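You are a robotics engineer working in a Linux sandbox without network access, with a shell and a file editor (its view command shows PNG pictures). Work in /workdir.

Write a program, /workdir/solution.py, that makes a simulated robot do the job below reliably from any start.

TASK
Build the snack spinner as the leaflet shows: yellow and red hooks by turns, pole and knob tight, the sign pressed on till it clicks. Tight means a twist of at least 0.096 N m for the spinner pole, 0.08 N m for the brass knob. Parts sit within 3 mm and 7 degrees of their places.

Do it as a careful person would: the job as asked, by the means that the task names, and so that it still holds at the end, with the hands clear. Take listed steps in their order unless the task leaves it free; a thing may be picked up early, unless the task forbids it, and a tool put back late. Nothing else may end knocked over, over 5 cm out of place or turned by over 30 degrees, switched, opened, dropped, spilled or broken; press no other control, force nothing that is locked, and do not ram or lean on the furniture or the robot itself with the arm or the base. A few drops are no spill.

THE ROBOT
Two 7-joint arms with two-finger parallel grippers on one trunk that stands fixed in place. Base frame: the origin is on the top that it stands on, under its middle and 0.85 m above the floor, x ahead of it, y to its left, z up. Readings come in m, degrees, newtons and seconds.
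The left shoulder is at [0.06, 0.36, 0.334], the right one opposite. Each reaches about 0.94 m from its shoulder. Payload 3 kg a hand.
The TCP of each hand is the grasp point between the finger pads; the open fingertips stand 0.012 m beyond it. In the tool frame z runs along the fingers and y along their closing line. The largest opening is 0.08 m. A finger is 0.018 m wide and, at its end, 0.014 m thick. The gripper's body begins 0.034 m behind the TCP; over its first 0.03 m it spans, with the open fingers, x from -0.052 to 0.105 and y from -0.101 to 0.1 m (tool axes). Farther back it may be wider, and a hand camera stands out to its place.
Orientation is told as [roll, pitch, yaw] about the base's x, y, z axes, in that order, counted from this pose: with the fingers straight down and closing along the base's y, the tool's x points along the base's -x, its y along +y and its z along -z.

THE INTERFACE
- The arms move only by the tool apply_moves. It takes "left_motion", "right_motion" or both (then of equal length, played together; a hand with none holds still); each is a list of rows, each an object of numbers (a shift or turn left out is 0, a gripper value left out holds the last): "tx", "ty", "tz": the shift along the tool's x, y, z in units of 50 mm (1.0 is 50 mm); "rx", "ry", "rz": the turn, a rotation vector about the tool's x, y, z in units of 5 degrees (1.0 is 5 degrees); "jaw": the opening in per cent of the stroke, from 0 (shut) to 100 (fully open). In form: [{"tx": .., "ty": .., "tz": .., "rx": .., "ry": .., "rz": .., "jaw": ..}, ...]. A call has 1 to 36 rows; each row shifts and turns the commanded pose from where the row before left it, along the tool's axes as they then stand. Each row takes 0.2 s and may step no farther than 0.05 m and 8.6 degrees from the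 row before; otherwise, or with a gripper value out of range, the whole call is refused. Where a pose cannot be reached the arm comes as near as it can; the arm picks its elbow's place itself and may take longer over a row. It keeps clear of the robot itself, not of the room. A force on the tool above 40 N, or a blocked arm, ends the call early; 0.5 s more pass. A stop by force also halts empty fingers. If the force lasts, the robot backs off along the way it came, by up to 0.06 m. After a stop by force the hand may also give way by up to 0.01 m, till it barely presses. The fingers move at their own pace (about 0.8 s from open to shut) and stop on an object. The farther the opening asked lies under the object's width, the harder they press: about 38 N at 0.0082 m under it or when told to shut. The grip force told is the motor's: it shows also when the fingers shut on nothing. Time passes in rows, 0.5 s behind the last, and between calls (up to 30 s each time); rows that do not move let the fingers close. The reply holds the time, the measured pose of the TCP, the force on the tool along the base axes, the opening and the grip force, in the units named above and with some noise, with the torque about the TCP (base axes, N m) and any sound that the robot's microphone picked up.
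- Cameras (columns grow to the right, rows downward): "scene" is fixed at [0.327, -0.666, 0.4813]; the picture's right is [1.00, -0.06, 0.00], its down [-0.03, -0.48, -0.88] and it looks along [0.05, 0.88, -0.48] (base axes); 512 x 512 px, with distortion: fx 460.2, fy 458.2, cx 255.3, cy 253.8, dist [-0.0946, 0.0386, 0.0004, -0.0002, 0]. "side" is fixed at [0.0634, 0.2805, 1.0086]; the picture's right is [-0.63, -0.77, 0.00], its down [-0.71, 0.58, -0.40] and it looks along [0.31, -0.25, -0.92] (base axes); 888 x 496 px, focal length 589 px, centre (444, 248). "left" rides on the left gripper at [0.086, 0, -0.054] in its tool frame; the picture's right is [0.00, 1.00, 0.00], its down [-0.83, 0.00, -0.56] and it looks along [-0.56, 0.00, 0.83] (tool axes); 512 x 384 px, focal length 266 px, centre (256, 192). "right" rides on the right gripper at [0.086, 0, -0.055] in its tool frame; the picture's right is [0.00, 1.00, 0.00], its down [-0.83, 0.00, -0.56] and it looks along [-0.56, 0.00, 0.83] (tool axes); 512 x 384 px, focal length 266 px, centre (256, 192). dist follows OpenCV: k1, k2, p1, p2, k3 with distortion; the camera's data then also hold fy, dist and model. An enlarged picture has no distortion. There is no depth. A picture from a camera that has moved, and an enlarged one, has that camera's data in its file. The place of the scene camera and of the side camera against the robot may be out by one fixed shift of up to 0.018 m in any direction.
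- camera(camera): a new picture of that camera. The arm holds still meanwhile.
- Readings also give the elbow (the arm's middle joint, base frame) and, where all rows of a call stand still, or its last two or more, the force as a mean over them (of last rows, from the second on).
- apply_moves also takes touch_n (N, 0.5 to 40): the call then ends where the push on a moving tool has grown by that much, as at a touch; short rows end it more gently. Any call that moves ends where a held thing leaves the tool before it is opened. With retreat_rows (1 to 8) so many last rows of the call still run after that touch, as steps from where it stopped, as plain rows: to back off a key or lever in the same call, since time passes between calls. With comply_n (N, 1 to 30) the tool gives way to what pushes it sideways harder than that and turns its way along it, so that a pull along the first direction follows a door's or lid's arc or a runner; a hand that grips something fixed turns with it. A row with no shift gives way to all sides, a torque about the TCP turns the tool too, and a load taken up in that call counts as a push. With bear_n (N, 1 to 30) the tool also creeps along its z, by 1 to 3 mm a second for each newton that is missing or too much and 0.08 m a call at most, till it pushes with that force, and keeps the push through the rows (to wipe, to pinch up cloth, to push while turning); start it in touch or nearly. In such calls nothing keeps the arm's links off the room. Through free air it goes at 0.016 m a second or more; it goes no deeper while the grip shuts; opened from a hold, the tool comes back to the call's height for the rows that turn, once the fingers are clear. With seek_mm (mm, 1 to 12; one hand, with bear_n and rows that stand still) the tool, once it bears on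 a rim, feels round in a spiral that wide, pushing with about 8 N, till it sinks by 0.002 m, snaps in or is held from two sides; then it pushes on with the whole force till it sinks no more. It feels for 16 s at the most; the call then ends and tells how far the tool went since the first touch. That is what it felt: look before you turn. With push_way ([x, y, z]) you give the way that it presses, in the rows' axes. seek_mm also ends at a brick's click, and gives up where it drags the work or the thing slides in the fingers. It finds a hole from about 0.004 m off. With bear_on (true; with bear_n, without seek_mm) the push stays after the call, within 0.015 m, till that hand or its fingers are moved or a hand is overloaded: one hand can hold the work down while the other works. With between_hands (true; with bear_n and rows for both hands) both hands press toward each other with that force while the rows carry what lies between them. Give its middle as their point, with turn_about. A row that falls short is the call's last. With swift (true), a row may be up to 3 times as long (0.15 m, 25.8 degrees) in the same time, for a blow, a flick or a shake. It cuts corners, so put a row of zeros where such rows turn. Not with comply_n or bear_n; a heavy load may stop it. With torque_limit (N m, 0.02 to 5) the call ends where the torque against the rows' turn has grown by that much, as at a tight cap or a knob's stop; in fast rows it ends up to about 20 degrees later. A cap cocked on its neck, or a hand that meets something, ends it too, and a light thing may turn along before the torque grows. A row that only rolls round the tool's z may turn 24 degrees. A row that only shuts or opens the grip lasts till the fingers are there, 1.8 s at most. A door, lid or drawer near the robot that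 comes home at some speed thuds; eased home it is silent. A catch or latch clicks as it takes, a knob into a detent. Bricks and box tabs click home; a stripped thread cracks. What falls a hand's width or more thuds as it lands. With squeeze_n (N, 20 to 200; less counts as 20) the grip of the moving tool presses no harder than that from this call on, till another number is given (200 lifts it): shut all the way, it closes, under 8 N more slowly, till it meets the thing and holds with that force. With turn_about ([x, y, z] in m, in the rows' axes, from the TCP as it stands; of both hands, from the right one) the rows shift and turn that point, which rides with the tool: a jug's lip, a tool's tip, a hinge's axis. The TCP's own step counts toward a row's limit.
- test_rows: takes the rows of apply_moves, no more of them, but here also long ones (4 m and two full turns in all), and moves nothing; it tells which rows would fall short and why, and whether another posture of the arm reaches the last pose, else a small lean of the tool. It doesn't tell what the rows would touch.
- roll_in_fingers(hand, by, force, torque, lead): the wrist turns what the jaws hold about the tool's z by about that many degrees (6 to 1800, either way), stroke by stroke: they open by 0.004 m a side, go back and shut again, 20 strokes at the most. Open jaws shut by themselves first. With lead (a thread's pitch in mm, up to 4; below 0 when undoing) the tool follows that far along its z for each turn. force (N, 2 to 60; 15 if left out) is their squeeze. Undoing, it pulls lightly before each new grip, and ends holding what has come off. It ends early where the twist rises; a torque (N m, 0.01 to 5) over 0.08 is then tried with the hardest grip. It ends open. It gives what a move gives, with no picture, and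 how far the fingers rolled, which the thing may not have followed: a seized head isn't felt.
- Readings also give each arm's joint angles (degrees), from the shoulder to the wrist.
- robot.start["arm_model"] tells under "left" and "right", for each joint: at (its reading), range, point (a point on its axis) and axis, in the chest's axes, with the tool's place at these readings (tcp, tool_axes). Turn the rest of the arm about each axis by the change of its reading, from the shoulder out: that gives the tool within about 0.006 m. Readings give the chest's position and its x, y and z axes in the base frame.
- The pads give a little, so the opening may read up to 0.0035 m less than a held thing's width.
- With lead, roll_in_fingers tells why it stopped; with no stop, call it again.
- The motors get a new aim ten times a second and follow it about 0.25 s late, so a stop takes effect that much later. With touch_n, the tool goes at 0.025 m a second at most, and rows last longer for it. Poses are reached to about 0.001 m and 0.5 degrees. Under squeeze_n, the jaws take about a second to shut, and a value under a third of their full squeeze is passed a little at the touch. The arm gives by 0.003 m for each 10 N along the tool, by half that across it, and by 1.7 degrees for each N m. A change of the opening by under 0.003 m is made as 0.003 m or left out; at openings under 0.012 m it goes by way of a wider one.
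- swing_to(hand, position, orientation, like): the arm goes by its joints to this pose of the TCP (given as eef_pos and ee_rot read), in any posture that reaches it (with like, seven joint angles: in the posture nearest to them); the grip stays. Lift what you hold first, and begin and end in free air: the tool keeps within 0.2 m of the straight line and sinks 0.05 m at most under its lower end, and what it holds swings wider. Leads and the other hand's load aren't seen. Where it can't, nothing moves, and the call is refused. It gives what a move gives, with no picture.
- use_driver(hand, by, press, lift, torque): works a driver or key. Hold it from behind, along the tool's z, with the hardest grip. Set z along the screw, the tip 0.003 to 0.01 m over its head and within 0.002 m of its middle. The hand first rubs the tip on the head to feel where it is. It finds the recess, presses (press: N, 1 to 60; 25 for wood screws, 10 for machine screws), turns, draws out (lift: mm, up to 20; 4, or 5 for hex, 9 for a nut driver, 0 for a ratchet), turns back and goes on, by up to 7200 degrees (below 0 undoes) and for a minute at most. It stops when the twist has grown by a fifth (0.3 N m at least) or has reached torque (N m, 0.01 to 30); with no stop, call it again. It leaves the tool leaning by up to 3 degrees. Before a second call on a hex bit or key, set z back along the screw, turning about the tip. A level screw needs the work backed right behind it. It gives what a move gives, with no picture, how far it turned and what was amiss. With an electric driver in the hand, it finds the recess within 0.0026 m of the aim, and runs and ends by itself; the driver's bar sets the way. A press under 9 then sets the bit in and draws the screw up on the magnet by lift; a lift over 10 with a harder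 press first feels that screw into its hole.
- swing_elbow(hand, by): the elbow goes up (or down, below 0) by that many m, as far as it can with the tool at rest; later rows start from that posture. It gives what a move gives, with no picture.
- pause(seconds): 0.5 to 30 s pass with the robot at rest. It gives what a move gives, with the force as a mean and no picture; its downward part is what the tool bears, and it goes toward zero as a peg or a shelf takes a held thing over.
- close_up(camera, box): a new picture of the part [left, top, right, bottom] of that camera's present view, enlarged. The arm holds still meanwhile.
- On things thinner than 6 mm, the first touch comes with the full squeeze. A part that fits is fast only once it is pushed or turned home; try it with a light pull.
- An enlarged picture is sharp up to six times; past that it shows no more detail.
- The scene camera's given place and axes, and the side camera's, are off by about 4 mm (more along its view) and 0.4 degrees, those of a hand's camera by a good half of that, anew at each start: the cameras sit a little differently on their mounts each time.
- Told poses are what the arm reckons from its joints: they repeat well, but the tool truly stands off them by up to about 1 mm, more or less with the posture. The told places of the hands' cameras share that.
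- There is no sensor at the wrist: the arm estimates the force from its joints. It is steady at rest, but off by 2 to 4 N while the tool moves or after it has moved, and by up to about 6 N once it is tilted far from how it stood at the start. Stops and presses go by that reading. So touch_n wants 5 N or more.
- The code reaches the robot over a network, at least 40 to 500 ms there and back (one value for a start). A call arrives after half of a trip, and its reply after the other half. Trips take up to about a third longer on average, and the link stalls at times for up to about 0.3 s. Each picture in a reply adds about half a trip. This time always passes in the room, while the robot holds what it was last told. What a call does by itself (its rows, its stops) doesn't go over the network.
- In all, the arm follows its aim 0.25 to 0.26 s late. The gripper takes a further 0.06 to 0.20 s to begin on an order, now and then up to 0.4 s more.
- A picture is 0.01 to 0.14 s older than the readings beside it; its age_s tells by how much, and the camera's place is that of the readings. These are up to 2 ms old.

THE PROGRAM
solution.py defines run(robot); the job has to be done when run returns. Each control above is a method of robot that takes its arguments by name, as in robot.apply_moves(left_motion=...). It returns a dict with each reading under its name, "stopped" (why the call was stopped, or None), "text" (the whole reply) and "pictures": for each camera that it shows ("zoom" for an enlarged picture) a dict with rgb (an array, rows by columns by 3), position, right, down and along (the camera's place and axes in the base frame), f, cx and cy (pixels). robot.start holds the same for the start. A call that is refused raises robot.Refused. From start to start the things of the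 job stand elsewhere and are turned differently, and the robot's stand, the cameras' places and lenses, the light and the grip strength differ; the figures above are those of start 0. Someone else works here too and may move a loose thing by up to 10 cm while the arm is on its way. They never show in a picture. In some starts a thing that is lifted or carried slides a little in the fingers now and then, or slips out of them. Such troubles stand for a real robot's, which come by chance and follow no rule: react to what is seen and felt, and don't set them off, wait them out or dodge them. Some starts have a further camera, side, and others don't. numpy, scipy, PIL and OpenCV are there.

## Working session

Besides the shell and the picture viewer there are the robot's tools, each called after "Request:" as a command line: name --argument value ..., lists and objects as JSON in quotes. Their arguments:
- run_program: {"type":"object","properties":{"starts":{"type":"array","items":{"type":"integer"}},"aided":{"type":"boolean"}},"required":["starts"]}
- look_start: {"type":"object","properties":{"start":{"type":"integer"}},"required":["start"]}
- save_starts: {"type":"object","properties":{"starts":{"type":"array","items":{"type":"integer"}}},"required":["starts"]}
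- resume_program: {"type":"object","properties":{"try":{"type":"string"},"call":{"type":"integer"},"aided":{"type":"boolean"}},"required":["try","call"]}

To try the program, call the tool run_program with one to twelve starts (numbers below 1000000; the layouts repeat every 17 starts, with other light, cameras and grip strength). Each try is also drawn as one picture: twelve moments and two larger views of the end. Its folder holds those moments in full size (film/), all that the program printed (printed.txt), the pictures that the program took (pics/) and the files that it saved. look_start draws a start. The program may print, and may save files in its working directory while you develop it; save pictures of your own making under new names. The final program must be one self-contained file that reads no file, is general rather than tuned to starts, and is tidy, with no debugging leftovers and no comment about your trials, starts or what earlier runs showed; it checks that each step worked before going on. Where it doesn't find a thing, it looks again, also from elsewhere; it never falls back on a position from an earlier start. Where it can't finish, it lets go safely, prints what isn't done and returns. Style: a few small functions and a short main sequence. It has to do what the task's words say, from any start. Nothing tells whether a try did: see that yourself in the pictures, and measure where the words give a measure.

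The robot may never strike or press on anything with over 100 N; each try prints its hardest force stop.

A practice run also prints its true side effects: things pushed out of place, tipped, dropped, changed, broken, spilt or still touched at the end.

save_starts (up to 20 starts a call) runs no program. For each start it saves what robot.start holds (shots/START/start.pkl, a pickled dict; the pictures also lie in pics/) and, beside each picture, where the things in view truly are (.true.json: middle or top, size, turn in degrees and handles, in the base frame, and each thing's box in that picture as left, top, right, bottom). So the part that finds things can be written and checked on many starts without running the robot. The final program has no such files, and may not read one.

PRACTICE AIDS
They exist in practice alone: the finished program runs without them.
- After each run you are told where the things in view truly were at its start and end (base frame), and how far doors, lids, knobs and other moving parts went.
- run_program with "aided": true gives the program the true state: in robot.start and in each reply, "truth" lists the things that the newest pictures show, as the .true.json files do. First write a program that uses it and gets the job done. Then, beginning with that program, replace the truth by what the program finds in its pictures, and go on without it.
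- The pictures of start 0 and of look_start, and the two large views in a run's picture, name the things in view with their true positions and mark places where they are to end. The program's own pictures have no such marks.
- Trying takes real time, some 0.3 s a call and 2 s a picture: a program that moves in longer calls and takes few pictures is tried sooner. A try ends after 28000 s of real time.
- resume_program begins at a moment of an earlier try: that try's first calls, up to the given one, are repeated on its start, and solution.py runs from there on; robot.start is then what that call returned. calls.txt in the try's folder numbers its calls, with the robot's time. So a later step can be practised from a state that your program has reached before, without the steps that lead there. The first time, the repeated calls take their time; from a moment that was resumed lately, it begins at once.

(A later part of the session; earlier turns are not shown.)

```bash
cd /workdir && cat fin/2.py
```

```text
# ---------------------------------------------------------------- the arms

DOWN = turn(Y, 180)  # the tool with its fingers straight down
CAMERA = shift(0.086, 0, -0.0545) @ turn(Y, -34.15) @ turn(Z, 90)  # in the tool frame
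UPPER_ARM, FOREARM, WRIST = np.array([[0.0825, 0, 0.316], [-0.0825, 0, 0.384], [-0.088, 0, 0.207]])
PARKED = np.array([0, -60, 0, 125, 0, 85, -45.0])  # a posture that is out of the other arm's way
LOW_THINGS = box((0, 1), (-1, 1), (0, 0.035))  # whatever may lie on the table

# Balls that wrap each link, with some room to spare.
COLUMN_BALLS = [(0, 0, z, 0.094) for z in np.linspace(-0.33, -0.05, 8)] + [(0, 0.06, 0, 0.08), (0, -0.06, 0, 0.08)]
UPPER_BALLS = [(0, 0, 0.08, 0.08), (0, 0, 0.16, 0.075), (0.03, 0, 0.24, 0.075),
               (0.0825, 0.05, 0.316, 0.075), (0.0825, -0.05, 0.316, 0.075)]
FORE_BALLS = [(-0.07, 0, 0.07, 0.075), (-0.0825, 0, 0.14, 0.075), (-0.0825, 0, 0.22, 0.085), (-0.0825, 0, 0.3, 0.085)]
BULGE_BALLS = [(0, -0.08, -0.08, 0.04)]
WRIST_BALLS = [(0, 0.04, 0, 0.065), (0, -0.04, 0, 0.065), (-0.088, 0, -0.03, 0.06)]
HAND_BALLS = [*[(0, y, z, 0.026) for y in np.linspace(-0.082, 0.082, 9) for z in (-0.055, -0.083)],
              (-0.039, 0, -0.06, 0.022), (-0.039, 0, -0.08, 0.022), (0.09, 0, -0.071, 0.026), (0.055, 0, -0.085, 0.015),
              (0, 0, -0.14, 0.052), (0, 0, -0.18, 0.052), (0, 0, -0.22, 0.052),
              (0.05, 0.05, -0.125, 0.03), (0.05, -0.05, -0.125, 0.03)]

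# The edges of a finger that its hand's camera sees, as ranges of x, y and z in millimetres from the pad's middle.
FINGER_EDGES = [((8.79, 8.79), (9.47, 9.47), (-5, 8)), ((8.79, 8.79), (14.35, 14.35), (-5, 8)),
                ((8.79, 8.79), (3, 7), (-5.6, -5.6)), ((-8.79, -8.79), (1.5, 6), (-5.6, -5.6)),
                ((-7, 7), (8.35, 8.35), (-5.6, -5.6))]
OPEN_FINGERS = Shape([], [bar(xs, np.sort(side * np.add(ys, 40)), zs)
                          for xs, ys, zs in FINGER_EDGES for side in (-1, 1)])


def finger_balls(opening):
    finger = [(x, y, 0.009, 0.003) for x in (-0.006, 0.006) for y in (0.003, 0.011)]
    finger += [(0, 0.007, 0, 0.01), (0, 0.016, -0.02, 0.014)]
    return [(x, side * (opening / 2 + y), z, radius) for side in (-1, 1) for x, y, z, radius in finger]


def hand_solids(opening):
    """The fingers and the palm, as far as they may hide things from a camera."""
    solids = [box((-0.021, 0.021), (-0.102, 0.102), (-0.1, -0.034))]
    for side in turn(Z, [0, 180]) @ shift(y=opening / 2):
        solids += [box((-0.0095, 0.0095), (0, 0.0145), (-0.007, 0.0125), side),
                   box((-0.011, 0.011), (0.006, 0.027), (-0.035, -0.006), side)]
    return solids


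class Linkage:
    """The kinematics of an arm. A posture q is its seven joint angles; most methods also take a stack of them."""

    def __init__(self, model, chest):
        self.base = shift(*np.add(model["point"][0], chest))
        self.sense = np.sign(model["axis"][0][Z])  # of the joints that roll; the two arms are mirrored
        self.low, self.high = np.array(model["range"], float).T
        self.middle = (self.low + self.high) / 2

    def links(self, q):
        """Poses of the upper arm, the forearm, the wrist and the tool."""
        a, b, c, d, e, f, g = np.moveaxis(q, -1, 0)
        upper = self.base @ turn(Z, self.sense * a) @ turn(Y, b) @ turn(Z, self.sense * c)
        fore = upper @ shift(*UPPER_ARM) @ turn(Y, d)
        wrist = fore @ shift(*FOREARM) @ turn(Z, self.sense * e) @ turn(Y, f)
        return upper, fore, wrist, wrist @ shift(*WRIST) @ turn(Z, self.sense * g)

    def postures(self, tool):
        """All postures that put the tool there, one for every few degrees of the last joint."""
        q7 = np.tile(np.arange(self.low[6], self.high[6], 8), 2)
        wrist = inv(self.base) @ tool @ turn(Z, -self.sense * q7) @ shift(*-WRIST)
        span, a, b = wrist[:, :3, 3], norm(UPPER_ARM), norm(FOREARM)
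        with np.errstate(invalid="ignore"):
            bend = np.arccos(((span ** 2).sum(1) - a * a - b * b) / (2 * a * b))
            q4 = np.degrees(bend + np.arccos(UPPER_ARM @ FOREARM / (a * b)))
            in_fore = turn(Y, -q4)[:, :3, :3] @ UPPER_ARM + FOREARM
            in_wrist = np.einsum("nij,ni->nj", wrist[:, :3, :3], span)
            q5 = np.degrees(np.arcsin(-in_wrist[:, Y] / in_fore[:, X]))
        q5[len(q5) // 2:] = 180 - q5[len(q5) // 2:]
        q6 = np.degrees(np.arctan2(in_fore[:, X] * np.cos(np.radians(q5)), in_fore[:, Z])
                        - np.arctan2(in_wrist[:, X], in_wrist[:, Z]))
        upper = wrist @ turn(Y, -q6) @ turn(Z, -q5) @ turn(Y, -q4)
        q1, q3 = heading([upper[:, X, Z], upper[:, Y, Z]]), heading([-upper[:, Z, X], upper[:, Z, Y]])
        q2 = np.degrees(np.arccos(np.clip(upper[:, Z, Z], -1, 1)))
        q = np.c_[self.sense * q1, q2, self.sense * q3, q4, self.sense * q5, q6, q7]
        q = np.r_[q, q * [1, -1, 1, 1, 1, 1, 1] + [180, 0, 180, 0, 0, 0, 0]]
        q = (q - self.middle + 180) % 360 - 180 + self.middle
        return q[self.slack(q) > 4]

    def slack(self, q):
        """Degrees left to the nearest joint limit."""
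        return np.minimum(q - self.low, self.high - q).min(-1)

    def strain(self, q):
        """A cost that is low for an open posture with the elbow up."""
        elbow = self.links(q)[1][..., Z, 3]
        twisted = (((q - self.middle)[..., ::2] / (200, 150, 120, 300)) ** 2).sum(-1)
        return 3 * (0.66 - elbow) + 0.6 * np.maximum(0, 1 - self.slack(q) / 20) + twisted

    def balls(self, q, fingers):
        """The balls round each link, from the column to the hand."""
        upper, fore, wrist, tool = self.links(q)
        frames = self.base @ turn(Z, self.sense * q[..., 0]), upper, fore, wrist @ turn(Y, -q[..., 5]), wrist, tool
        wraps = COLUMN_BALLS, UPPER_BALLS, FORE_BALLS, BULGE_BALLS, WRIST_BALLS, HAND_BALLS + fingers
        return list(map(moved_balls, frames, wraps))


def clearance(arm, q, fingers, solids, alone=False):
    """How far these postures keep from each solid, from the arm itself and from the other arm (alone: its column)."""
    column, upper, fore, bulge, wrist, hand = arm.balls(q, fingers)
    moving = np.concatenate([upper, fore, bulge, wrist, hand], -2)
    other = arm.other.balls(arm.other.joints, finger_balls(arm.other.width))
    gaps = [ball_gap(hand, np.concatenate([column, upper], -2)) - 0.01, ball_gap(hand, fore[..., :3, :]) + 0.02,
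            ball_gap(wrist, column) + 0.01, ball_gap(bulge, column) - 0.012,
            ball_gap(moving, other[0] if alone else np.concatenate(other)) - 0.01]
    return np.concatenate([gaps_to(moving, solids), np.stack(gaps, -1)], -1)


def hand_cost(way, fingers, solids):
    """How narrow a way is for the hand. A way is a list of tool poses with short straight moves between them."""
    steps = np.array(way[:1] + [T for a, b in itertools.pairwise(way) for T in between(a, b, 3)])
    hand_gaps, finger_gaps = (gaps_to(moved_balls(steps, balls), solids).min(0) for balls in (HAND_BALLS, fingers))
    return crowding(hand_gaps - 0.003, 0.03) + crowding(finger_gaps, 0.008)


def best_posture(arm, way, solids, alone):
    """The cost for the arm of following a way, and the posture to begin it in."""
    q = arm.postures(way[0])
    if len(q) == 0:
        return 99, None
    first = q = q[np.argsort(arm.strain(q))[:14]]
    cost = np.zeros(len(q))
    for k, tool in enumerate(way):
        if k:
            ahead = np.r_[arm.postures(tool), [q[0] + 360]]
            apart = abs(ahead[None] - q[:, None]).max(-1)
            q, cost = ahead[apart.argmin(1)], cost + 99 * (apart.min(1) > 40)
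        cost = np.maximum(cost, arm.strain(q) + crowding(clearance(arm, q, [], solids, alone), 0.03))
    cost += norm(first - arm.joints, axis=1) / 600
    return cost.min(), first[cost.argmin()]


def choose(arm, ways, costs=0, fingers=None, solids=None, alone=False, enough=3):
    """The ways that the arm can follow, best first, each as (cost, index, first posture)."""
    fingers, solids = fingers or arm.fingers, solids or arm.cell.obstacles()
    costs, found = np.add(costs, [hand_cost(way, fingers, solids) for way in ways]), []
    for i in np.argsort(costs, kind="stable"):
        if costs[i] > 50 or (len(found) >= enough and costs[i] + 1 > found[enough - 1][0]):
            break
        cost, q = best_posture(arm, ways[i], solids, alone)
        if costs[i] + cost < 50:
            found = sorted(found + [(costs[i] + cost, i, q)])
    return found


def least_cost(options):
    return options[0][0] if options else 99


def shortened(path, free):
    """The path with its needless corners cut, in hops of moderate length."""
    hops, a = [], 0
    while a < len(path) - 1:
        b = next(b for b in range(len(path) - 1, a, -1) if b == a + 1 or free(path[a], path[b]))
        hops.extend(np.linspace(path[a], path[b], int(abs(path[b] - path[a])[:6].max() / 50) + 2)[1:])
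        a = b
    return hops


def route(arm, goal):
    """Postures that lead to the goal through free air, found by growing a random tree from each end; or None."""
    def free(a, b):
        q = np.linspace(a, b, int(abs(b - a).max() / 2.5) + 2)
        near_ends = end_gaps - 0.002 + 0.0004 * norm(q[:, None] - ends, axis=-1)[..., None]
        return (clearance(arm, q, fingers, solids) > np.minimum(margin, near_ends.min(1))).all()

    fingers, solids = arm.fingers, arm.cell.obstacles() + placed(arm.other.tool, arm.other.load) + [LOW_THINGS]
    ends, margin = np.array([arm.joints, goal]), 0.025
    end_gaps, trees = clearance(arm, ends, fingers, solids), [[[q]] for q in ends]
    if free(*ends):
        return shortened(ends, free)
    for k in range(1200):
        margin = max(0.01, 0.025 - k / 20000)
        mine, theirs = trees[k % 2], trees[1 - k % 2]
        aim = ends[0] + RANDOM.random() * (goal - ends[0]) + RANDOM.normal(0, 15 + k / 20, 7)
        aim = np.clip(aim, arm.low + 6, arm.high - 6)
        branch = min(mine, key=lambda b: norm(b[-1] - aim))
        aim = branch[-1] + (aim - branch[-1]) * min(1, RANDOM.uniform(10, 60) / norm(aim - branch[-1]))
        if free(branch[-1], aim):
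            mine.append(branch + [aim])
            meet = min(theirs, key=lambda b: norm(b[-1] - aim))
            if free(aim, meet[-1]):
                return shortened((mine[-1] + meet[::-1])[::-1 if k % 2 else 1], free)
    return None


class Arm(Linkage):
    """One arm: its readings, its moves and its camera."""

    def __init__(self, cell, name):
        super().__init__(cell.readings["arm_model"][name], cell.readings["chest position"])
        self.cell, self.robot, self.name = cell, cell.robot, name
        self.first_picture, self.camera_error = cell.readings["pictures"][name], np.eye(4)
        self.held, self.grip = None, None  # the part carried and its pose in the hand
        self.shunned = []  # postures in which the arm got blocked

    def read(self, key):
        return np.array(self.cell.readings[f"{self.name}_{key}"], float)

    @property
    def joints(self):
        return self.read("joint angles")

    @property
    def tool(self):
        roll, pitch, yaw = self.read("ee_rot")
        return shift(*self.read("eef_pos")) @ turn(Z, yaw) @ turn(Y, pitch) @ turn(X, roll) @ DOWN

    @property
    def width(self):
        return float(self.read("width"))

    @property
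    def push(self):
        """The upward force on the tool."""
        return self.read("ft_force")[Z]

    @property
    def load(self):
        return placed(self.grip, self.held.shape.solids) if self.held else []

    @property
    def fingers(self):
        """Balls that wrap the fingers and what they carry."""
        return finger_balls(self.width) + balls_around(self.load)

    @property
    def other(self):
        return next(arm for arm in self.cell.arms if arm is not self)

    def strain(self, q):
        return super().strain(q) + sum(3 * np.exp(-(norm(q - blocked, axis=-1) / 50) ** 2) for blocked in self.shunned)

    def call(self, control, **arguments):
        """Use one of the robot's controls and take in its reply; tell why it stopped early, if it did."""
        reply = getattr(self.robot, control)(**arguments)
        self.cell.readings.update(reply)
        self.cell.sounds += re.findall(r"heard: *(\w+)", reply["text"])
        if "blocked" in str(reply["stopped"]):
            self.shunned.append(self.joints)
        if self.held and (self.width < 0.003 or "left the tool" in str(reply["stopped"])):
            lost, self.held = self.held, None
            lost.base = lost.place = None
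            raise Trouble(f"the {lost.name} slipped out of the fingers")
        return reply["stopped"]

    def rows(self, rows, **options):
        return self.call("apply_moves", **{f"{self.name}_motion": rows}, **options)

    def unhindered(self, stopped):
        if stopped:
            raise Trouble(f"the {self.name} arm was stopped: {stopped}")

    def jaws(self, opening, squeeze=200):
        self.rows([{"jaw": float(np.clip(opening / 0.08 * 100, 0, 100))}], squeeze_n=squeeze)
        return self.width

    def follow(self, poses, **options):
        """Go through these poses, a row for each."""
        steps = [inv(a) @ b for a, b in itertools.pairwise([self.tool, *poses])]
        rows = [np.r_[T[:3, 3] / 0.05, np.degrees(rotvec_of(T)) / 5].tolist() for T in steps]
        return self.rows([dict(zip(("tx", "ty", "tz", "rx", "ry", "rz"), row)) for row in rows], **options)

    def move(self, tool, step=0.01, **options):
        """Go straight to a pose, by rows of at most that step."""
        change = inv(self.tool) @ tool
        count = min(36, int(max(norm(change[:3, 3]) / step, norm(rotvec_of(change)) / 0.12)) + 1)
        return self.follow(between(self.tool, tool, count), **options)

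    def settle(self, tool):
        """Go to a pose in free air and take out what the arm falls short by."""
        for _ in range(4):
            if differ(self.tool, tool, 0.0004, 0.29):
                self.unhindered(self.move(tool))

    def feel(self, tool):
        """Go slowly to a pose, but stop at a touch; tell how far the tool is short of it."""
        for _ in range(4):
            before = self.tool
            if not self.move(tool, 0.003, touch_n=6) or norm((self.tool - before)[:3, 3]) < 0.0015:
                break
        return norm((tool - self.tool)[:3, 3])

    def roll(self, degrees, lead=0.0, **options):
        """Turn about the tool's z, following a thread of that lead."""
        count = int(abs(degrees) / 40) + 6
        row = {"rz": degrees / count / 5, "tz": degrees / count / 360 * lead / 0.05}
        self.unhindered(self.rows([row] * count, **options))

    def weigh(self):
        """The weight that hangs on the tool, as a mean at rest."""
        self.rows([{}] * 4)
        return -self.push

    def hop(self, q, halvings=2):
        """Go to a nearby posture by the joints or, where the robot declines that, by rows; tell if it is reached."""
        T = self.links(q)[3]
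        angles = Rotation.from_matrix((T @ DOWN)[:3, :3]).as_euler("xyz", degrees=True)
        try:
            self.unhindered(self.call("swing_to", hand=self.name, position=T[:3, 3].tolist(),
                                      orientation=angles.tolist(), like=q.tolist()))
        except self.robot.Refused:
            if halvings and abs(q - self.joints).max() > 25:
                return self.hop((q + self.joints) / 2, halvings - 1) and self.hop(q, halvings - 1)
            self.unhindered(self.follow(self.links(np.linspace(self.joints, q, 25)[1:])[3]))
        return abs(self.joints - q).max() < 20 and norm((self.tool - T)[:3, 3]) < 0.01

    def swing(self, goal):
        """Go to a posture through free air; tell whether the arm got there."""
        for _ in range(3):
            path = route(self, goal)
            if path is None:
                return False
            if all(self.hop(q) for q in path):
                return True
        return False

    def go(self, ways, costs=0, **limits):
        """Swing to the beginning of the best of these ways and tell which it was."""
        for _, i, q in choose(self, ways, costs, **limits)[:4]:
            if self.swing(q):
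                return i
        raise Trouble(f"the {self.name} arm finds no way to where it is needed")

    def park(self):
        if abs(self.joints - PARKED).max() > 10:
            self.swing(PARKED)

    def view_from(self, tool):
        """What the hand's camera would take in with the tool at that pose."""
        screens = placed(tool, hand_solids(self.width) + self.load)
        return View(self.first_picture, tool @ CAMERA @ self.camera_error, screens)

    def picture(self, point=None, radius=None, load_screens=True):
        """A picture from the hand's camera; with a point, enlarged so that it just shows that radius round it."""
        if point is None:
            reply = self.robot.camera(camera=self.name)
        else:
            whole = self.view_from(self.tool)
            share = whole.f * radius / carry(inv(whole.eye), [point])[0, Z] / (whole.size[1] / 2)
            size = whole.size * np.clip(share, 1 / 6, 1)
            corner = np.clip(whole.project(point) - size / 2, 0, whole.size - size).astype(int)
            reply = self.robot.close_up(camera=self.name, box=[int(v) for v in (*corner, *(corner + size))])
        picture = next(iter(reply["pictures"].values()))
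        screens = [solid for arm in self.cell.arms
                   for solid in placed(arm.tool, hand_solids(arm.width) + (arm.load if load_screens else []))]
        return View(picture, told_eye(picture) @ self.camera_error, screens)

    def calibrate(self):
        """Find how the camera sits on its mount, from the edges of the open fingers; tell whether they show."""
        self.camera_error, tool, shape = np.eye(4), self.tool, OPEN_FINGERS
        views = [self.picture(point, 0.018) for point in carry(tool, [(0.005, 0.047, 0), (0.005, -0.047, 0)])]
        views = [View(view.picture, view.eye, []) for view in views]
        poses = tool @ CAMERA @ grid((0.007, 0.007, 0.01), (0.001, 0.001, 0.002)) @ inv(CAMERA)
        seeds = likeliest(poses, support(shape, tool, views, poses, 4), 6, [shape.low, shape.high], 0.001)
        found = [fit(shape, T, views, (0.004, 0.004, 0.004, 0.2, 0.2, 0.2), prior=tool) for T in seeds]
        T, quality = max(found, key=lambda f: f[1])
        self.camera_error = inv(views[0].eye) @ tool @ inv(T) @ views[0].eye
        return quality > 0.5
```

```bash
cd /workdir && cat fin/3.py
```

```text
# ---------------------------------------------------------------- the parts

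FOOT = Shape([rod(84.8, 0, 8.5), rod(4, 22, 33.8), rod(3, 33.8, 36)])
DOME = [rod(84.8, 0, 10.5), rod(81.5, 0, 13.3), rod(73, 0, 15.3), rod(60, 0, 22)]  # the foot as the fingers meet it
POLE = Shape([rod(12.6, 0, 22.5), rod(8, 22.5, 145), rod(13.9, 145, 150), rod(5, 150, 182), rod(3, 182, 191.5)])
RING = Shape([rod(13, 0.6, 7.4), rod(12.4, 0, 8)], [rod(5.5, 0, 8)])
HUB = Shape([rod(29, 0, 22)],
            [rod(5.45, 0, 22)] + [bar((15, 23), (-4, 4), (22, 22), turn(Z, a)) for a in range(0, 360, 60)])
KNOB = Shape([rod(12.6, 0, 28.8), rod(3.2, 28.8, 39.4), rod(2.2, 39.4, 40.4)], [rod(3, 0, 0), rod(12.65, 13.6, 13.6)])
HOOK = Shape([bar((-3.6, 46), (-3.7, 3.7), (0, 15.7)),
              bar((-3.7, 3.7), (-3.7, 3.7), (-12.6, 0)), bar((-2.6, 2.6), (-2.6, 2.6), (-15, -14.5)),
              rod(1.6, 46, 94, shift(z=0.008) @ turn(Y, 90)), rod(1.6, 0, 14.1, shift(0.094, 0, 0.008) @ turn(Y, 45))])
SIGN = Shape([bar((-44, 44), (-2.95, 2.95), (14.5, 64)), rod(7.5, 0, 14.5)])
SIGN_PEG = shift(0.09, 0)
PEGS = [SIGN_PEG, shift(0.03, -0.045), shift(0, 0.025), shift(-0.08, 0.035), shift(-0.08, -0.035)]
PART_BOARD = Shape([bar((-125, 125), (-75, 75), (0, 10))] + [rod(3.5, 10, 21, at) for at in PEGS])
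HOOK_BOARD = Shape([bar((-30, 140), (-125, 125), (-21, 0))])
LEAFLET = Shape([bar((0, 0), (-210, 210), (0, 297), turn(Y, 28))])
LEAFLET_STAND = [bar((-3, 200), (-215, 215), (0, 300), turn(Y, 28))]

RED, YELLOW, GREEN, TEAL, GLASS = (-12, 12), (30, 55), (120, 155), (160, 195), (70, 170)  # ranges of hue
FINE, ALL_ROUND, COARSE = (np.arange(0, 360, step) for step in (4, 15, 45))


def lying(level, yaws=(0,), tilt=0, axis=Y):
    """Ways to lie on the table: tilted about an axis, turned by the yaws, the main solid's middle so many mm up."""
    return [shift(z=level * MM) @ turn(Z, yaw) @ turn(axis, tilt) for yaw in yaws]


def grips(height, tilts, at=np.eye(4)):
    """Tool poses from above with the fingertips that many mm over a place on the part, each with its cost."""
    levels = [height * MM + 0.008 * np.cos(a) + 0.009 * abs(np.sin(a)) for a in np.radians(tilts)]
    return [(at @ shift(z=level) @ DOWN @ turn(Y, tilt) @ shift(z=-0.004), abs(tilt) / 40)
            for level, tilt in zip(levels, tilts)]


def knob_grip(tilt, height, back):
    """A tool pose on the knob with its cost. Slanted fingers can take it lying and set it on upright."""
    cost = abs(abs(tilt) - 60) / 60 + 0.3 * (back - 6)
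    return shift(z=height * MM) @ DOWN @ turn(Y, tilt) @ shift(z=-back * MM), cost


def any_grips(height, places, yaws=(0, 180)):
    """Grips at these places on a part that lies flat, at any slant."""
    slants = 0, 15, -15, 30, -30, 45, -45, 60
    return [grip for at in places for yaw in yaws for grip in grips(height, slants, at @ turn(Z, yaw))]


# Ways to grasp each part, as its width in mm and the grips. The first is for setting it on the spinner. The second is
# for passing it to the other hand when it has fallen over. Any further ones are for fetching it out of a tight spot.
UPRIGHT, FALLEN = 0, 1
POLE_GRASPS = [(10, grips(153, [0])),
               (16, [grip for side in (90, -90) for grip in grips(-10, [0], shift(z=0.07) @ turn(Y, side))]),
               (16, any_grips(-7, [shift(z=z) @ turn(Y, 90) for z in (0.04, 0.08, 0.125)]))]
RING_GRASPS = [(26, grips(1.5, [0, 15, -15, 30, 45]))]
HUB_GRASPS = [(58, grips(4, [0, 15, -15, 30])),
              (58, grips(-16, [0, 30, -45, 45], turn(Y, 180)))]
KNOB_GRASPS = [(26, [knob_grip(side * tilt, height, back) for side in (1, -1) for tilt, height, back in
                     ((0, 12, 6), (45, 16, 6), (60, 16, 6), (75, 16, 6), (90, 16, 6), (90, 13, 9))])]
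SIGN_GRASPS = [(6, grips(42, [0, 15, -15])),
               (15, grips(-6, [0, -15], shift(z=0.003) @ turn(Z, 90) @ turn(Y, -90))),
               (15, any_grips(-6, [shift(z=0.003) @ turn(Z, 90) @ turn(Y, -90)])),
               (49.5, any_grips(-2, [shift(x, 0, 0.03925) @ turn(X, 90) for x in (-0.027, 0.027)]))]
HOOK_GRASPS = [(7.8, [grip for side in (0, 180)
                      for grip in grips(2.5, [0, 15, -15, 30, -30], shift(0.017) @ turn(Z, side))]),
               (7.8, [grip for side in (90, -90)
                      for grip in grips(-2.7, [-15], shift(z=-0.011) @ turn(Z, side) @ turn(Y, -90))]),
               (16, any_grips(-2.7, [shift(x, 0, 0.008) @ turn(X, side) for x in (0.018, 0.036) for side in (90, -90)],
                              (0, 180, -20, 20, 160, 200)))]


class Part:
    """A thing on the table. Its frame has z up as it sits on the spinner, and its origin at its base."""

    def __init__(self, name, shape, rests=(), falls=(), hues=None, grasps=(), spins=ALL_ROUND, depth=0.0):
        self.name, self.shape, self.hues, self.grasps = name, shape, hues, grasps
        self.mark = shape.solids[0][0][:3, 3]  # the middle of its main solid
        self.rests = [T @ shift(*-self.mark) for T in rests]  # the ways it may lie
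        self.falls = [T @ shift(*-self.mark) for T in falls]  # further ways, once it has been dropped
        self.spins, self.is_round = turn(Z, spins), len(spins) > 2  # the turns that leave it the same to the fingers
        self.depth = depth * MM  # how far it goes down from its first touch to its seat
        tilt = np.degrees(0.003 / shape.radius)
        self.play = (0.005, 0.005, 0.005, tilt, tilt, tilt) if grasps else (0.005, 0.005, 0.0005, 0.02, 0.02, tilt)
        self.base, self.place = None, None  # what it sits on, if it moves with that, and its pose there
        self.dropped, self.grasp = False, UPRIGHT  # whether it may have fallen, and which of its grasps applies

    @property
    def pose(self):
        """Where it is in the base frame; None while it is in a hand or has yet to be found."""
        if self.base is None:
            return self.place
        return None if self.base.pose is None else self.base.pose @ self.place

    @pose.setter
    def pose(self, T):
        self.place = T if self.base is None else inv(self.base.pose) @ T

    @property
    def solids(self):
        return [] if self.pose is None else placed(self.pose, self.shape.solids)

    @property
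    def lies(self):
        return self.rests + self.falls if self.dropped else self.rests

    @property
    def width(self):
        return self.grasps[self.grasp][0] * MM

    @property
    def holds(self):
        return self.grasps[self.grasp][1]

    def sweep(self, T):
        """A ball that takes in the part, however it may lie at the place of that pose."""
        points = carry(np.array(self.lies), self.shape.points).reshape(-1, 3) + carry(T, [self.mark]) * [1, 1, 0]
        return (points.min(0) + points.max(0)) / 2, np.ptp(points, axis=0).max() / 2 + 0.012


# The table, the wall behind it, the height that the arms keep under, and the robot's mast with its foot.
LIMITS = [box((-1, 1), (-2, 2), (-1, 0)), box((0.68, 1), (-2, 2), (0, 2)), box((0.12, 1), (-2, 2), (0.9, 2)),
          box((-0.4, 0.02), (-0.03, 0.03), (0, 1)), box((-0.3, 0.05), (-0.05, 0.05), (0, 0.12))]
OVER_TABLE, BESIDE_TABLE = box((0.15, 1), (-1, 1), (0, 0.3)), box((0.19, 1), (0.52, 1), (0, 2))


class Cell:
    """The robot and what it knows of the things around it."""

    def __init__(self, robot):
        self.robot, self.readings, self.sounds = robot, dict(robot.start), []
        self.arms = [Arm(self, "right"), Arm(self, "left")]
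        self.leaflet = Part("leaflet", LEAFLET, lying(131, range(-21, 22, 3)))
        self.part_board, self.hook_board = Part("part board", PART_BOARD), Part("hook board", HOOK_BOARD)
        self.foot = Part("spinner foot", FOOT, lying(4.25))
        self.pole = Part("spinner pole", POLE, lying(19), lying(18, FINE, 90), grasps=POLE_GRASPS, depth=9.5)
        self.ring = Part("bearing ring", RING, lying(9) + lying(10, COARSE, 30), grasps=RING_GRASPS, depth=42)
        self.hub = Part("hub", HUB, [T @ turn(Z, a) for T in lying(19) + lying(19, COARSE, 17) for a in ALL_ROUND[:4]],
                        lying(16, tilt=180) + lying(34, FINE[::2], 90), GREEN, HUB_GRASPS, depth=34)
        self.knob = Part("brass knob", KNOB, lying(19, FINE[::2], 90) + lying(20), [], YELLOW, KNOB_GRASPS, depth=5)
        self.sign = Part("sign", SIGN, lying(47, range(0, 180, 6)), lying(10, FINE, 95, X), TEAL, SIGN_GRASPS,
                         spins=[0, 180], depth=11)
        self.hooks = [Part(f"{colour} hook", HOOK, lying(29, FINE), lying(12, FINE, 90, X) + lying(12, FINE, -90, X),
                           hues, HOOK_GRASPS, spins=[0], depth=15)
                      for colour, hues in (("yellow", YELLOW), ("red", RED)) for _ in range(3)]
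        self.parts = [self.foot, self.hub, self.sign, self.knob, *self.hooks, self.pole, self.ring,
                      self.part_board, self.hook_board]
        self.room = []  # what stands round the work
        self.unseen = [OVER_TABLE, BESIDE_TABLE]  # avoided until it has been looked at
        self.slid = 0  # how many cm, at most, the hooks' board has been slid away from the robot

    def holder(self, part):
        return next((arm for arm in self.arms if arm.held is part), None)

    def loose(self, parts):
        """Those of the parts that are neither on the spinner nor in a hand."""
        return [part for part in parts if part.base is not self.foot and not self.holder(part)]

    def hooks_on(self, base):
        return [hook for hook in self.hooks if hook.base is base]

    def spinner(self, but=None):
        """The foot and all that is on it, as one part."""
        shapes = [FOOT] + [p.shape.moved(p.place) for p in self.parts if p.base is self.foot and p is not but]
        whole = Part("spinner", Shape([solid for shape in shapes for solid in shape.solids],
                                      [hole for shape in shapes for hole in shape.holes]))
        whole.pose = self.foot.pose
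        return whole

    def screens(self, but=()):
        return [solid for part in self.parts if part not in but for solid in part.solids]

    def obstacles(self, but=()):
        dome = [] if self.foot.pose is None else placed(self.foot.pose, DOME)
        return LIMITS + self.unseen + self.room + dome + self.screens(but)


# ---------------------------------------------------------------- finding things

# Places for a hand's camera: x, y, z, the way that it faces and how far it looks up from straight down.
LOOKOUTS = [(0.3, -0.1, 0.48, 0, 8), (0.3, 0.3, 0.48, 0, 8), (0.2, 0.05, 0.58, 0, 30), (0.5, -0.1, 0.48, 180, 20),
            (0.35, 0.2, 0.48, -90, 20), (0.33, -0.3, 0.48, 90, 20), (0.2, 0.15, 0.58, 0, 30), (0.2, -0.15, 0.48, 0, 0)]
STANDING = (0.003, 0.003, 0.0005, 0.4, 0.4, 5)  # the play of a part that stands level on something


def scan(part, view, screens):
    """The likeliest poses of the part on the table, judged from a whole picture."""
    step = max(0.0025, part.shape.solids[0][1].max() / 18)
    spots = np.stack(np.meshgrid(np.arange(0.05, 0.66, step), np.arange(-0.45, 0.65, step), [0.025]), -1).reshape(-1, 3)
    spots = spots[view.shows(spots)]
    spots = spots[~hidden(spots, view.eye[:3, 3], view.screens + screens)] * [1, 1, 0]
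    tint = cv2.GaussianBlur(view.coloured(part.hues) * 1.0, (0, 0), 4) if part.hues else np.ones(view.size[::-1])
    bare, poses, scores = View(view.picture, view.eye, []), [np.zeros((0, 4, 4))], [[]]
    for rest in part.lies:
        likely = spots[view.shows(spots[:, None] + carry(rest, [part.shape.low, part.shape.high, part.mark])).all(1)]
        columns, rows = view.project(likely + carry(rest, [part.mark])).round().astype(int).T
        weights, tiles = tint[rows, columns], np.floor(likely / (40 * step)) @ (1, 100, 0)
        for tile in np.unique(tiles[weights > 0.2]):
            chosen = (tiles == tile) & (weights > 0.2)
            near = rest + np.pad(likely[chosen, :, None], ((0, 0), (0, 1), (3, 0)))
            score = np.sqrt(weights[chosen]) * support(part.shape, near.mean(0), [bare], near, 0.6 + 200 * step)
            poses.append(near[np.argsort(-score)[:300]])
            scores.append(-np.sort(-score)[:300])
    return likeliest(np.concatenate(poses), np.concatenate(scores), 14, [part.mark], min(0.03, part.shape.radius))


def overlap(part, T, view):
    """How well the part at that pose covers a patch of its colour, from 0 to 1."""
    tint, eye = view.coloured(part.hues)[::3, ::3], view.eye[:3, 3]
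    pixels = 3 * np.stack(np.indices(tint.shape)[::-1], -1).reshape(-1, 2)
    inside = hidden(eye + 2 * view.rays(pixels), eye, placed(T, part.shape.solids)).reshape(tint.shape)
    near = cv2.dilate(inside.astype(np.uint8), np.ones((21, 21))) > 0
    return (tint & inside).sum() / (1 + (inside | tint & near).sum())


def recognise(part, guess, view, screens):
    """Try all the ways that the part may lie near the guess; give the best merit and its pose."""
    def merit(T, quality):
        plain = 0.8 if T[Z, Z] < -0.9 else 1  # upside down, a part has fewer edges to show and fits more easily
        colour = 0.4 + overlap(part, T, view) if part.hues else 1
        return quality * plain * colour * part.shape.exposed(T, view, screens) ** 2

    spot = shift(*carry(guess, [part.mark])[0, :2])
    step = 4 * norm(view.eye[:3, 3] - spot[:3, 3]) / view.f
    moves, guesses = grid((5 * step, 5 * step, 0), step), [guess] + [spot @ rest for rest in part.lies]
    found = fits(part.shape, guesses, [view], lambda T: moves @ T, part.play, screens)
    return max(((merit(T, quality), T) for T, quality in found), key=lambda f: f[0])


def look_for(cell, arm, view, wanted):
    """Zoom in on the likely places for these parts, which look alike, and give a pose to those that are found."""
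    def best(least):
        poses = np.array(taken + [T for merit, T in found if merit > least]).reshape(-1, 4, 4)
        merits = np.array([9] * len(taken) + [merit for merit, _ in found if merit > least])
        return likeliest(poses, merits, len(taken + wanted), [part.mark], 0.015)[len(taken):]

    part, screens, found = wanted[0], cell.room + cell.screens(), []
    taken = [twin.pose for twin in cell.parts if twin.name == part.name and twin.pose is not None]
    for guess in scan(part, view, cell.room):
        found.append(recognise(part, guess, arm.picture(*part.sweep(guess)), screens))
        if len(best(0.5)) == len(wanted):
            break
    for twin, T in zip(wanted, sorted(best(0.35), key=lambda T: (T[Z, Z] > 0.5, T[X, 3]))):
        twin.pose, twin.grasp = T, FALLEN if twin.falls and T[Z, Z] < 0.5 else UPRIGHT


def overviews(cell, first=0):
    """Pictures of the table from one lookout after the other, each with the arm that took it."""
    for x, y, z, yaw, pitch in LOOKOUTS[first:] + LOOKOUTS[:first]:
        arm = cell.arms[y > 0.1]
        arm.other.park()
        if not arm.held:
            arm.jaws(0)
        try:
            arm.go([[shift(x, y, z) @ turn(Z, yaw) @ DOWN @ turn(Y, -pitch) @ turn(Z, 90) @ inv(CAMERA)]])
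        except Trouble:
            continue
        yield arm, arm.picture()


def survey(cell, parts, first=0):
    """Look over the table until these parts are found; give the arm that looked last."""
    for part in parts:
        part.base = part.place = None
    for arm, view in overviews(cell, first):
        for _, twins in itertools.groupby([part for part in parts if part.pose is None], lambda part: part.name):
            look_for(cell, arm, view, list(twins))
        if all(part.pose is not None for part in parts):
            return arm
    raise Trouble("not found: " + ", ".join(part.name for part in parts if part.pose is None))


def find_bottles(cell):
    """The space taken by the green bottles on the right and by what stands beyond them, as a list of solids."""
    for _, view in overviews(cell, first=2):
        green = view.coloured(GLASS, 0.15)
        count, patches = cv2.connectedComponents(cv2.dilate(green.astype(np.uint8), np.ones((7, 7))))
        large = np.bincount(patches[green], minlength=count) > 0.02 * green.size
        y = view.on_table(np.argwhere(green & large[patches])[:, ::-1])[:, Y]
        if (y < -0.1).any():
            belly = np.percentile(y[y < -0.1], 99.9) + 0.008
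            return [box((0.2, 1), (-1, belly), (0, 0.28))]
    return []


def find_parts(cell, first=0):
    """Find the loose parts, and by the sign on its peg their board."""
    parts, sign = cell.loose([cell.hub, cell.sign, cell.knob, cell.pole, cell.ring]), cell.sign
    if parts:
        survey(cell, parts, first)
    if sign in parts and sign.pose[Z, Z] > 0.98:
        boards = shift(*sign.pose[:2, 3]) @ turn(Z, heading(sign.pose[:3, X]) + np.array([90, -90])) @ inv(SIGN_PEG)
        near = cell.pole if cell.part_board.pose is None else cell.part_board
        cell.part_board.pose = min(boards, key=lambda T: norm((T - near.pose)[:2, 3]))


def find_hooks(cell, first=1):
    """Find the loose hooks, and by them their board."""
    hooks, board = cell.loose(cell.hooks), cell.hook_board
    if hooks:
        survey(cell, hooks, first)
    racked = [hook for hook in hooks if hook.grasp == UPRIGHT]
    if racked:
        x, y, _ = np.median([hook.pose[:3, 3] for hook in racked], 0)
        row = shift(x, y, -HOOK_BOARD.low[Z]) @ turn(Z, heading(sum(hook.pose[:3, X] for hook in racked)))
        board.pose = row if racked == cell.hooks else row @ shift(y=(inv(row) @ board.pose)[Y, 3])
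    for hook in racked:
        hook.base, hook.pose = board, hook.pose


def look_round(cell):
    """Set up the cameras, then find the parts and what stands round them."""
    for arm in cell.arms:
        arm.move(shift(*np.minimum(0, (0.5, 0.36) - arm.tool[:2, 3])) @ arm.tool)  # away from the wall and the rack
        if not arm.calibrate():
            arm.park()
            if not arm.calibrate():
                raise Trouble(f"the {arm.name} camera does not show its fingers")
    survey(cell, [cell.leaflet], first=2)
    cell.room = find_bottles(cell) + placed(cell.leaflet.pose, LEAFLET_STAND)
    survey(cell, [cell.foot])
    find_parts(cell)
    find_hooks(cell)
    cell.room.append(box((0.19, 1), (cell.hook_board.pose[Y, 3] + 0.118, 1), (0, 2)))  # the rack beside the table
    cell.unseen = []


def locate(part, views, guesses, screens, reach, yaws=(0,)):
    """Find the part anew near one of the guesses, each a pose with its play. A level stand is preferred."""
    found = []
    for T, play in guesses:
        near = (grid(reach, 0.001)[:, None] @ T @ turn(Z, yaws)).reshape(-1, 4, 4)
        found.append((*best_fit(part.shape, T, views, near, play, screens), play))
    T, quality, _ = max(found, key=lambda f: f[1] + 0.07 * (f[2] is STANDING))
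    if quality < 0.22:
        part.base = part.place = None
        raise Trouble(f"the {part.name} is not where it was")
    part.pose = T


def locate_spinner(cell, views, but=None, yaw=30, reach=0.008):
    """Find the spinner anew, leaving one part out. Only the hub shows how it is turned."""
    spinner = cell.spinner(but)
    if not cell.hub.base or but is cell.hub:
        yaw = 0.001
    guess = spinner.pose, (0.003, 0.003, 0.0007, 0.1, 0.1, yaw)
    try:
        locate(spinner, views, [guess], but.solids if but else [], (reach, reach, 0), np.arange(-yaw, yaw, 3))
    finally:
        cell.foot.pose = spinner.pose


def levelled(part):
    return shift(*carry(part.pose, [part.mark])[0]) @ turn(Z, heading(part.pose[:3, X])) @ shift(*-part.mark)


def rested(cell, part, T, eye=(0.3, 0.1, 9)):
    """That pose of the part, drawn along the line of sight until it just stands on the table or a board."""
    points = carry(T, [point for point in part.shape.points if point[Z] > -0.0001])  # without a hook's peg
    ground = np.zeros(len(points))
    for at, half, _ in cell.part_board.solids[:1] + cell.hook_board.solids:
        ground[(abs(carry(inv(at), points)) < half - 0.004)[:, :2].all(1)] = at[Z, 3] + half[Z]
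    sunk, sight = (ground - points[:, Z]).max(), eye - T[:3, 3]
    return shift(*sight / sight[Z] * sunk) @ T if sunk > -0.006 else T


def likely_pose(cell, part):
    """The part's pose, with a slight tilt and a small error of height taken out."""
    return rested(cell, part, levelled(part) if part.pose[Z, Z] > 0.98 else part.pose)


def look_closely(cell, part, views, reach):
    """Find the part anew, standing level or as it was thought to lie."""
    guesses = [] if part.base else [(part.pose, part.play)]
    if part.pose[Z, Z] > 0.7:
        guesses.append((rested(cell, part, levelled(part)), STANDING))
    yaws = (0,) if part.is_round else np.arange(-10, 11)
    locate(part, views, guesses, cell.screens([part]), (reach, reach, 0), yaws)
    part.pose = rested(cell, part, part.pose, views[-1].eye[:3, 3])


def measure_grip(arm):
    """Find how the held part really lies in the fingers."""
    T, shape = arm.tool @ arm.grip, arm.held.shape.moved(arm.grip)
    views = [arm.picture(*ball, load_screens=False) for ball in (arm.held.shape.extent(T), (T[:3, 3], 0.025))]
    pitches = np.arange(-12, 12, np.degrees(0.0006 / shape.radius))
    slides = (grid((0.007, 0, 0.009), 0.001)[:, None] @ turn(Y, pitches)).reshape(-1, 4, 4)
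    firm = fit(shape, arm.tool, views, (0.0003, 0.0003, 0.0005, 0.5, 0.8, 1))
    slid = best_fit(shape, arm.tool, views, arm.tool @ slides, (0.002, 0.0003, 0.003, 0.5, 3, 1))
    tool, quality = slid if slid[1] > firm[1] + 0.1 else firm
    if quality < 0.2:
        raise Trouble(f"the {arm.held.name} does not show between the fingers")
    arm.grip = inv(arm.tool) @ tool @ arm.grip


def check_seat(cell, arm, part):
    """Look whether the part sits where it should on the spinner."""
    seat, (middle, radius) = part.place, part.shape.extent(part.pose)
    views = [arm.picture(middle, radius + 0.02), arm.picture(part.pose[:3, 3], 0.035)]
    locate_spinner(cell, views, part)
    guess = part.pose, (0.001, 0.001, 0.01, 0.7, 0.7, 5)
    locate(part, views, [guess], cell.screens([part]), (0.001, 0.001, part.depth))
    away, sight = (part.pose - cell.foot.pose @ seat)[:3, 3], unit((part.pose - views[0].eye)[:3, 3])
    if norm(np.cross(away, sight)) > 0.002 and max(norm(away[:2]), away[Z]) > 0.003:
        raise Trouble(f"the {part.name} is not seated")
    part.place[:3, 3] = seat[:3, 3]
```

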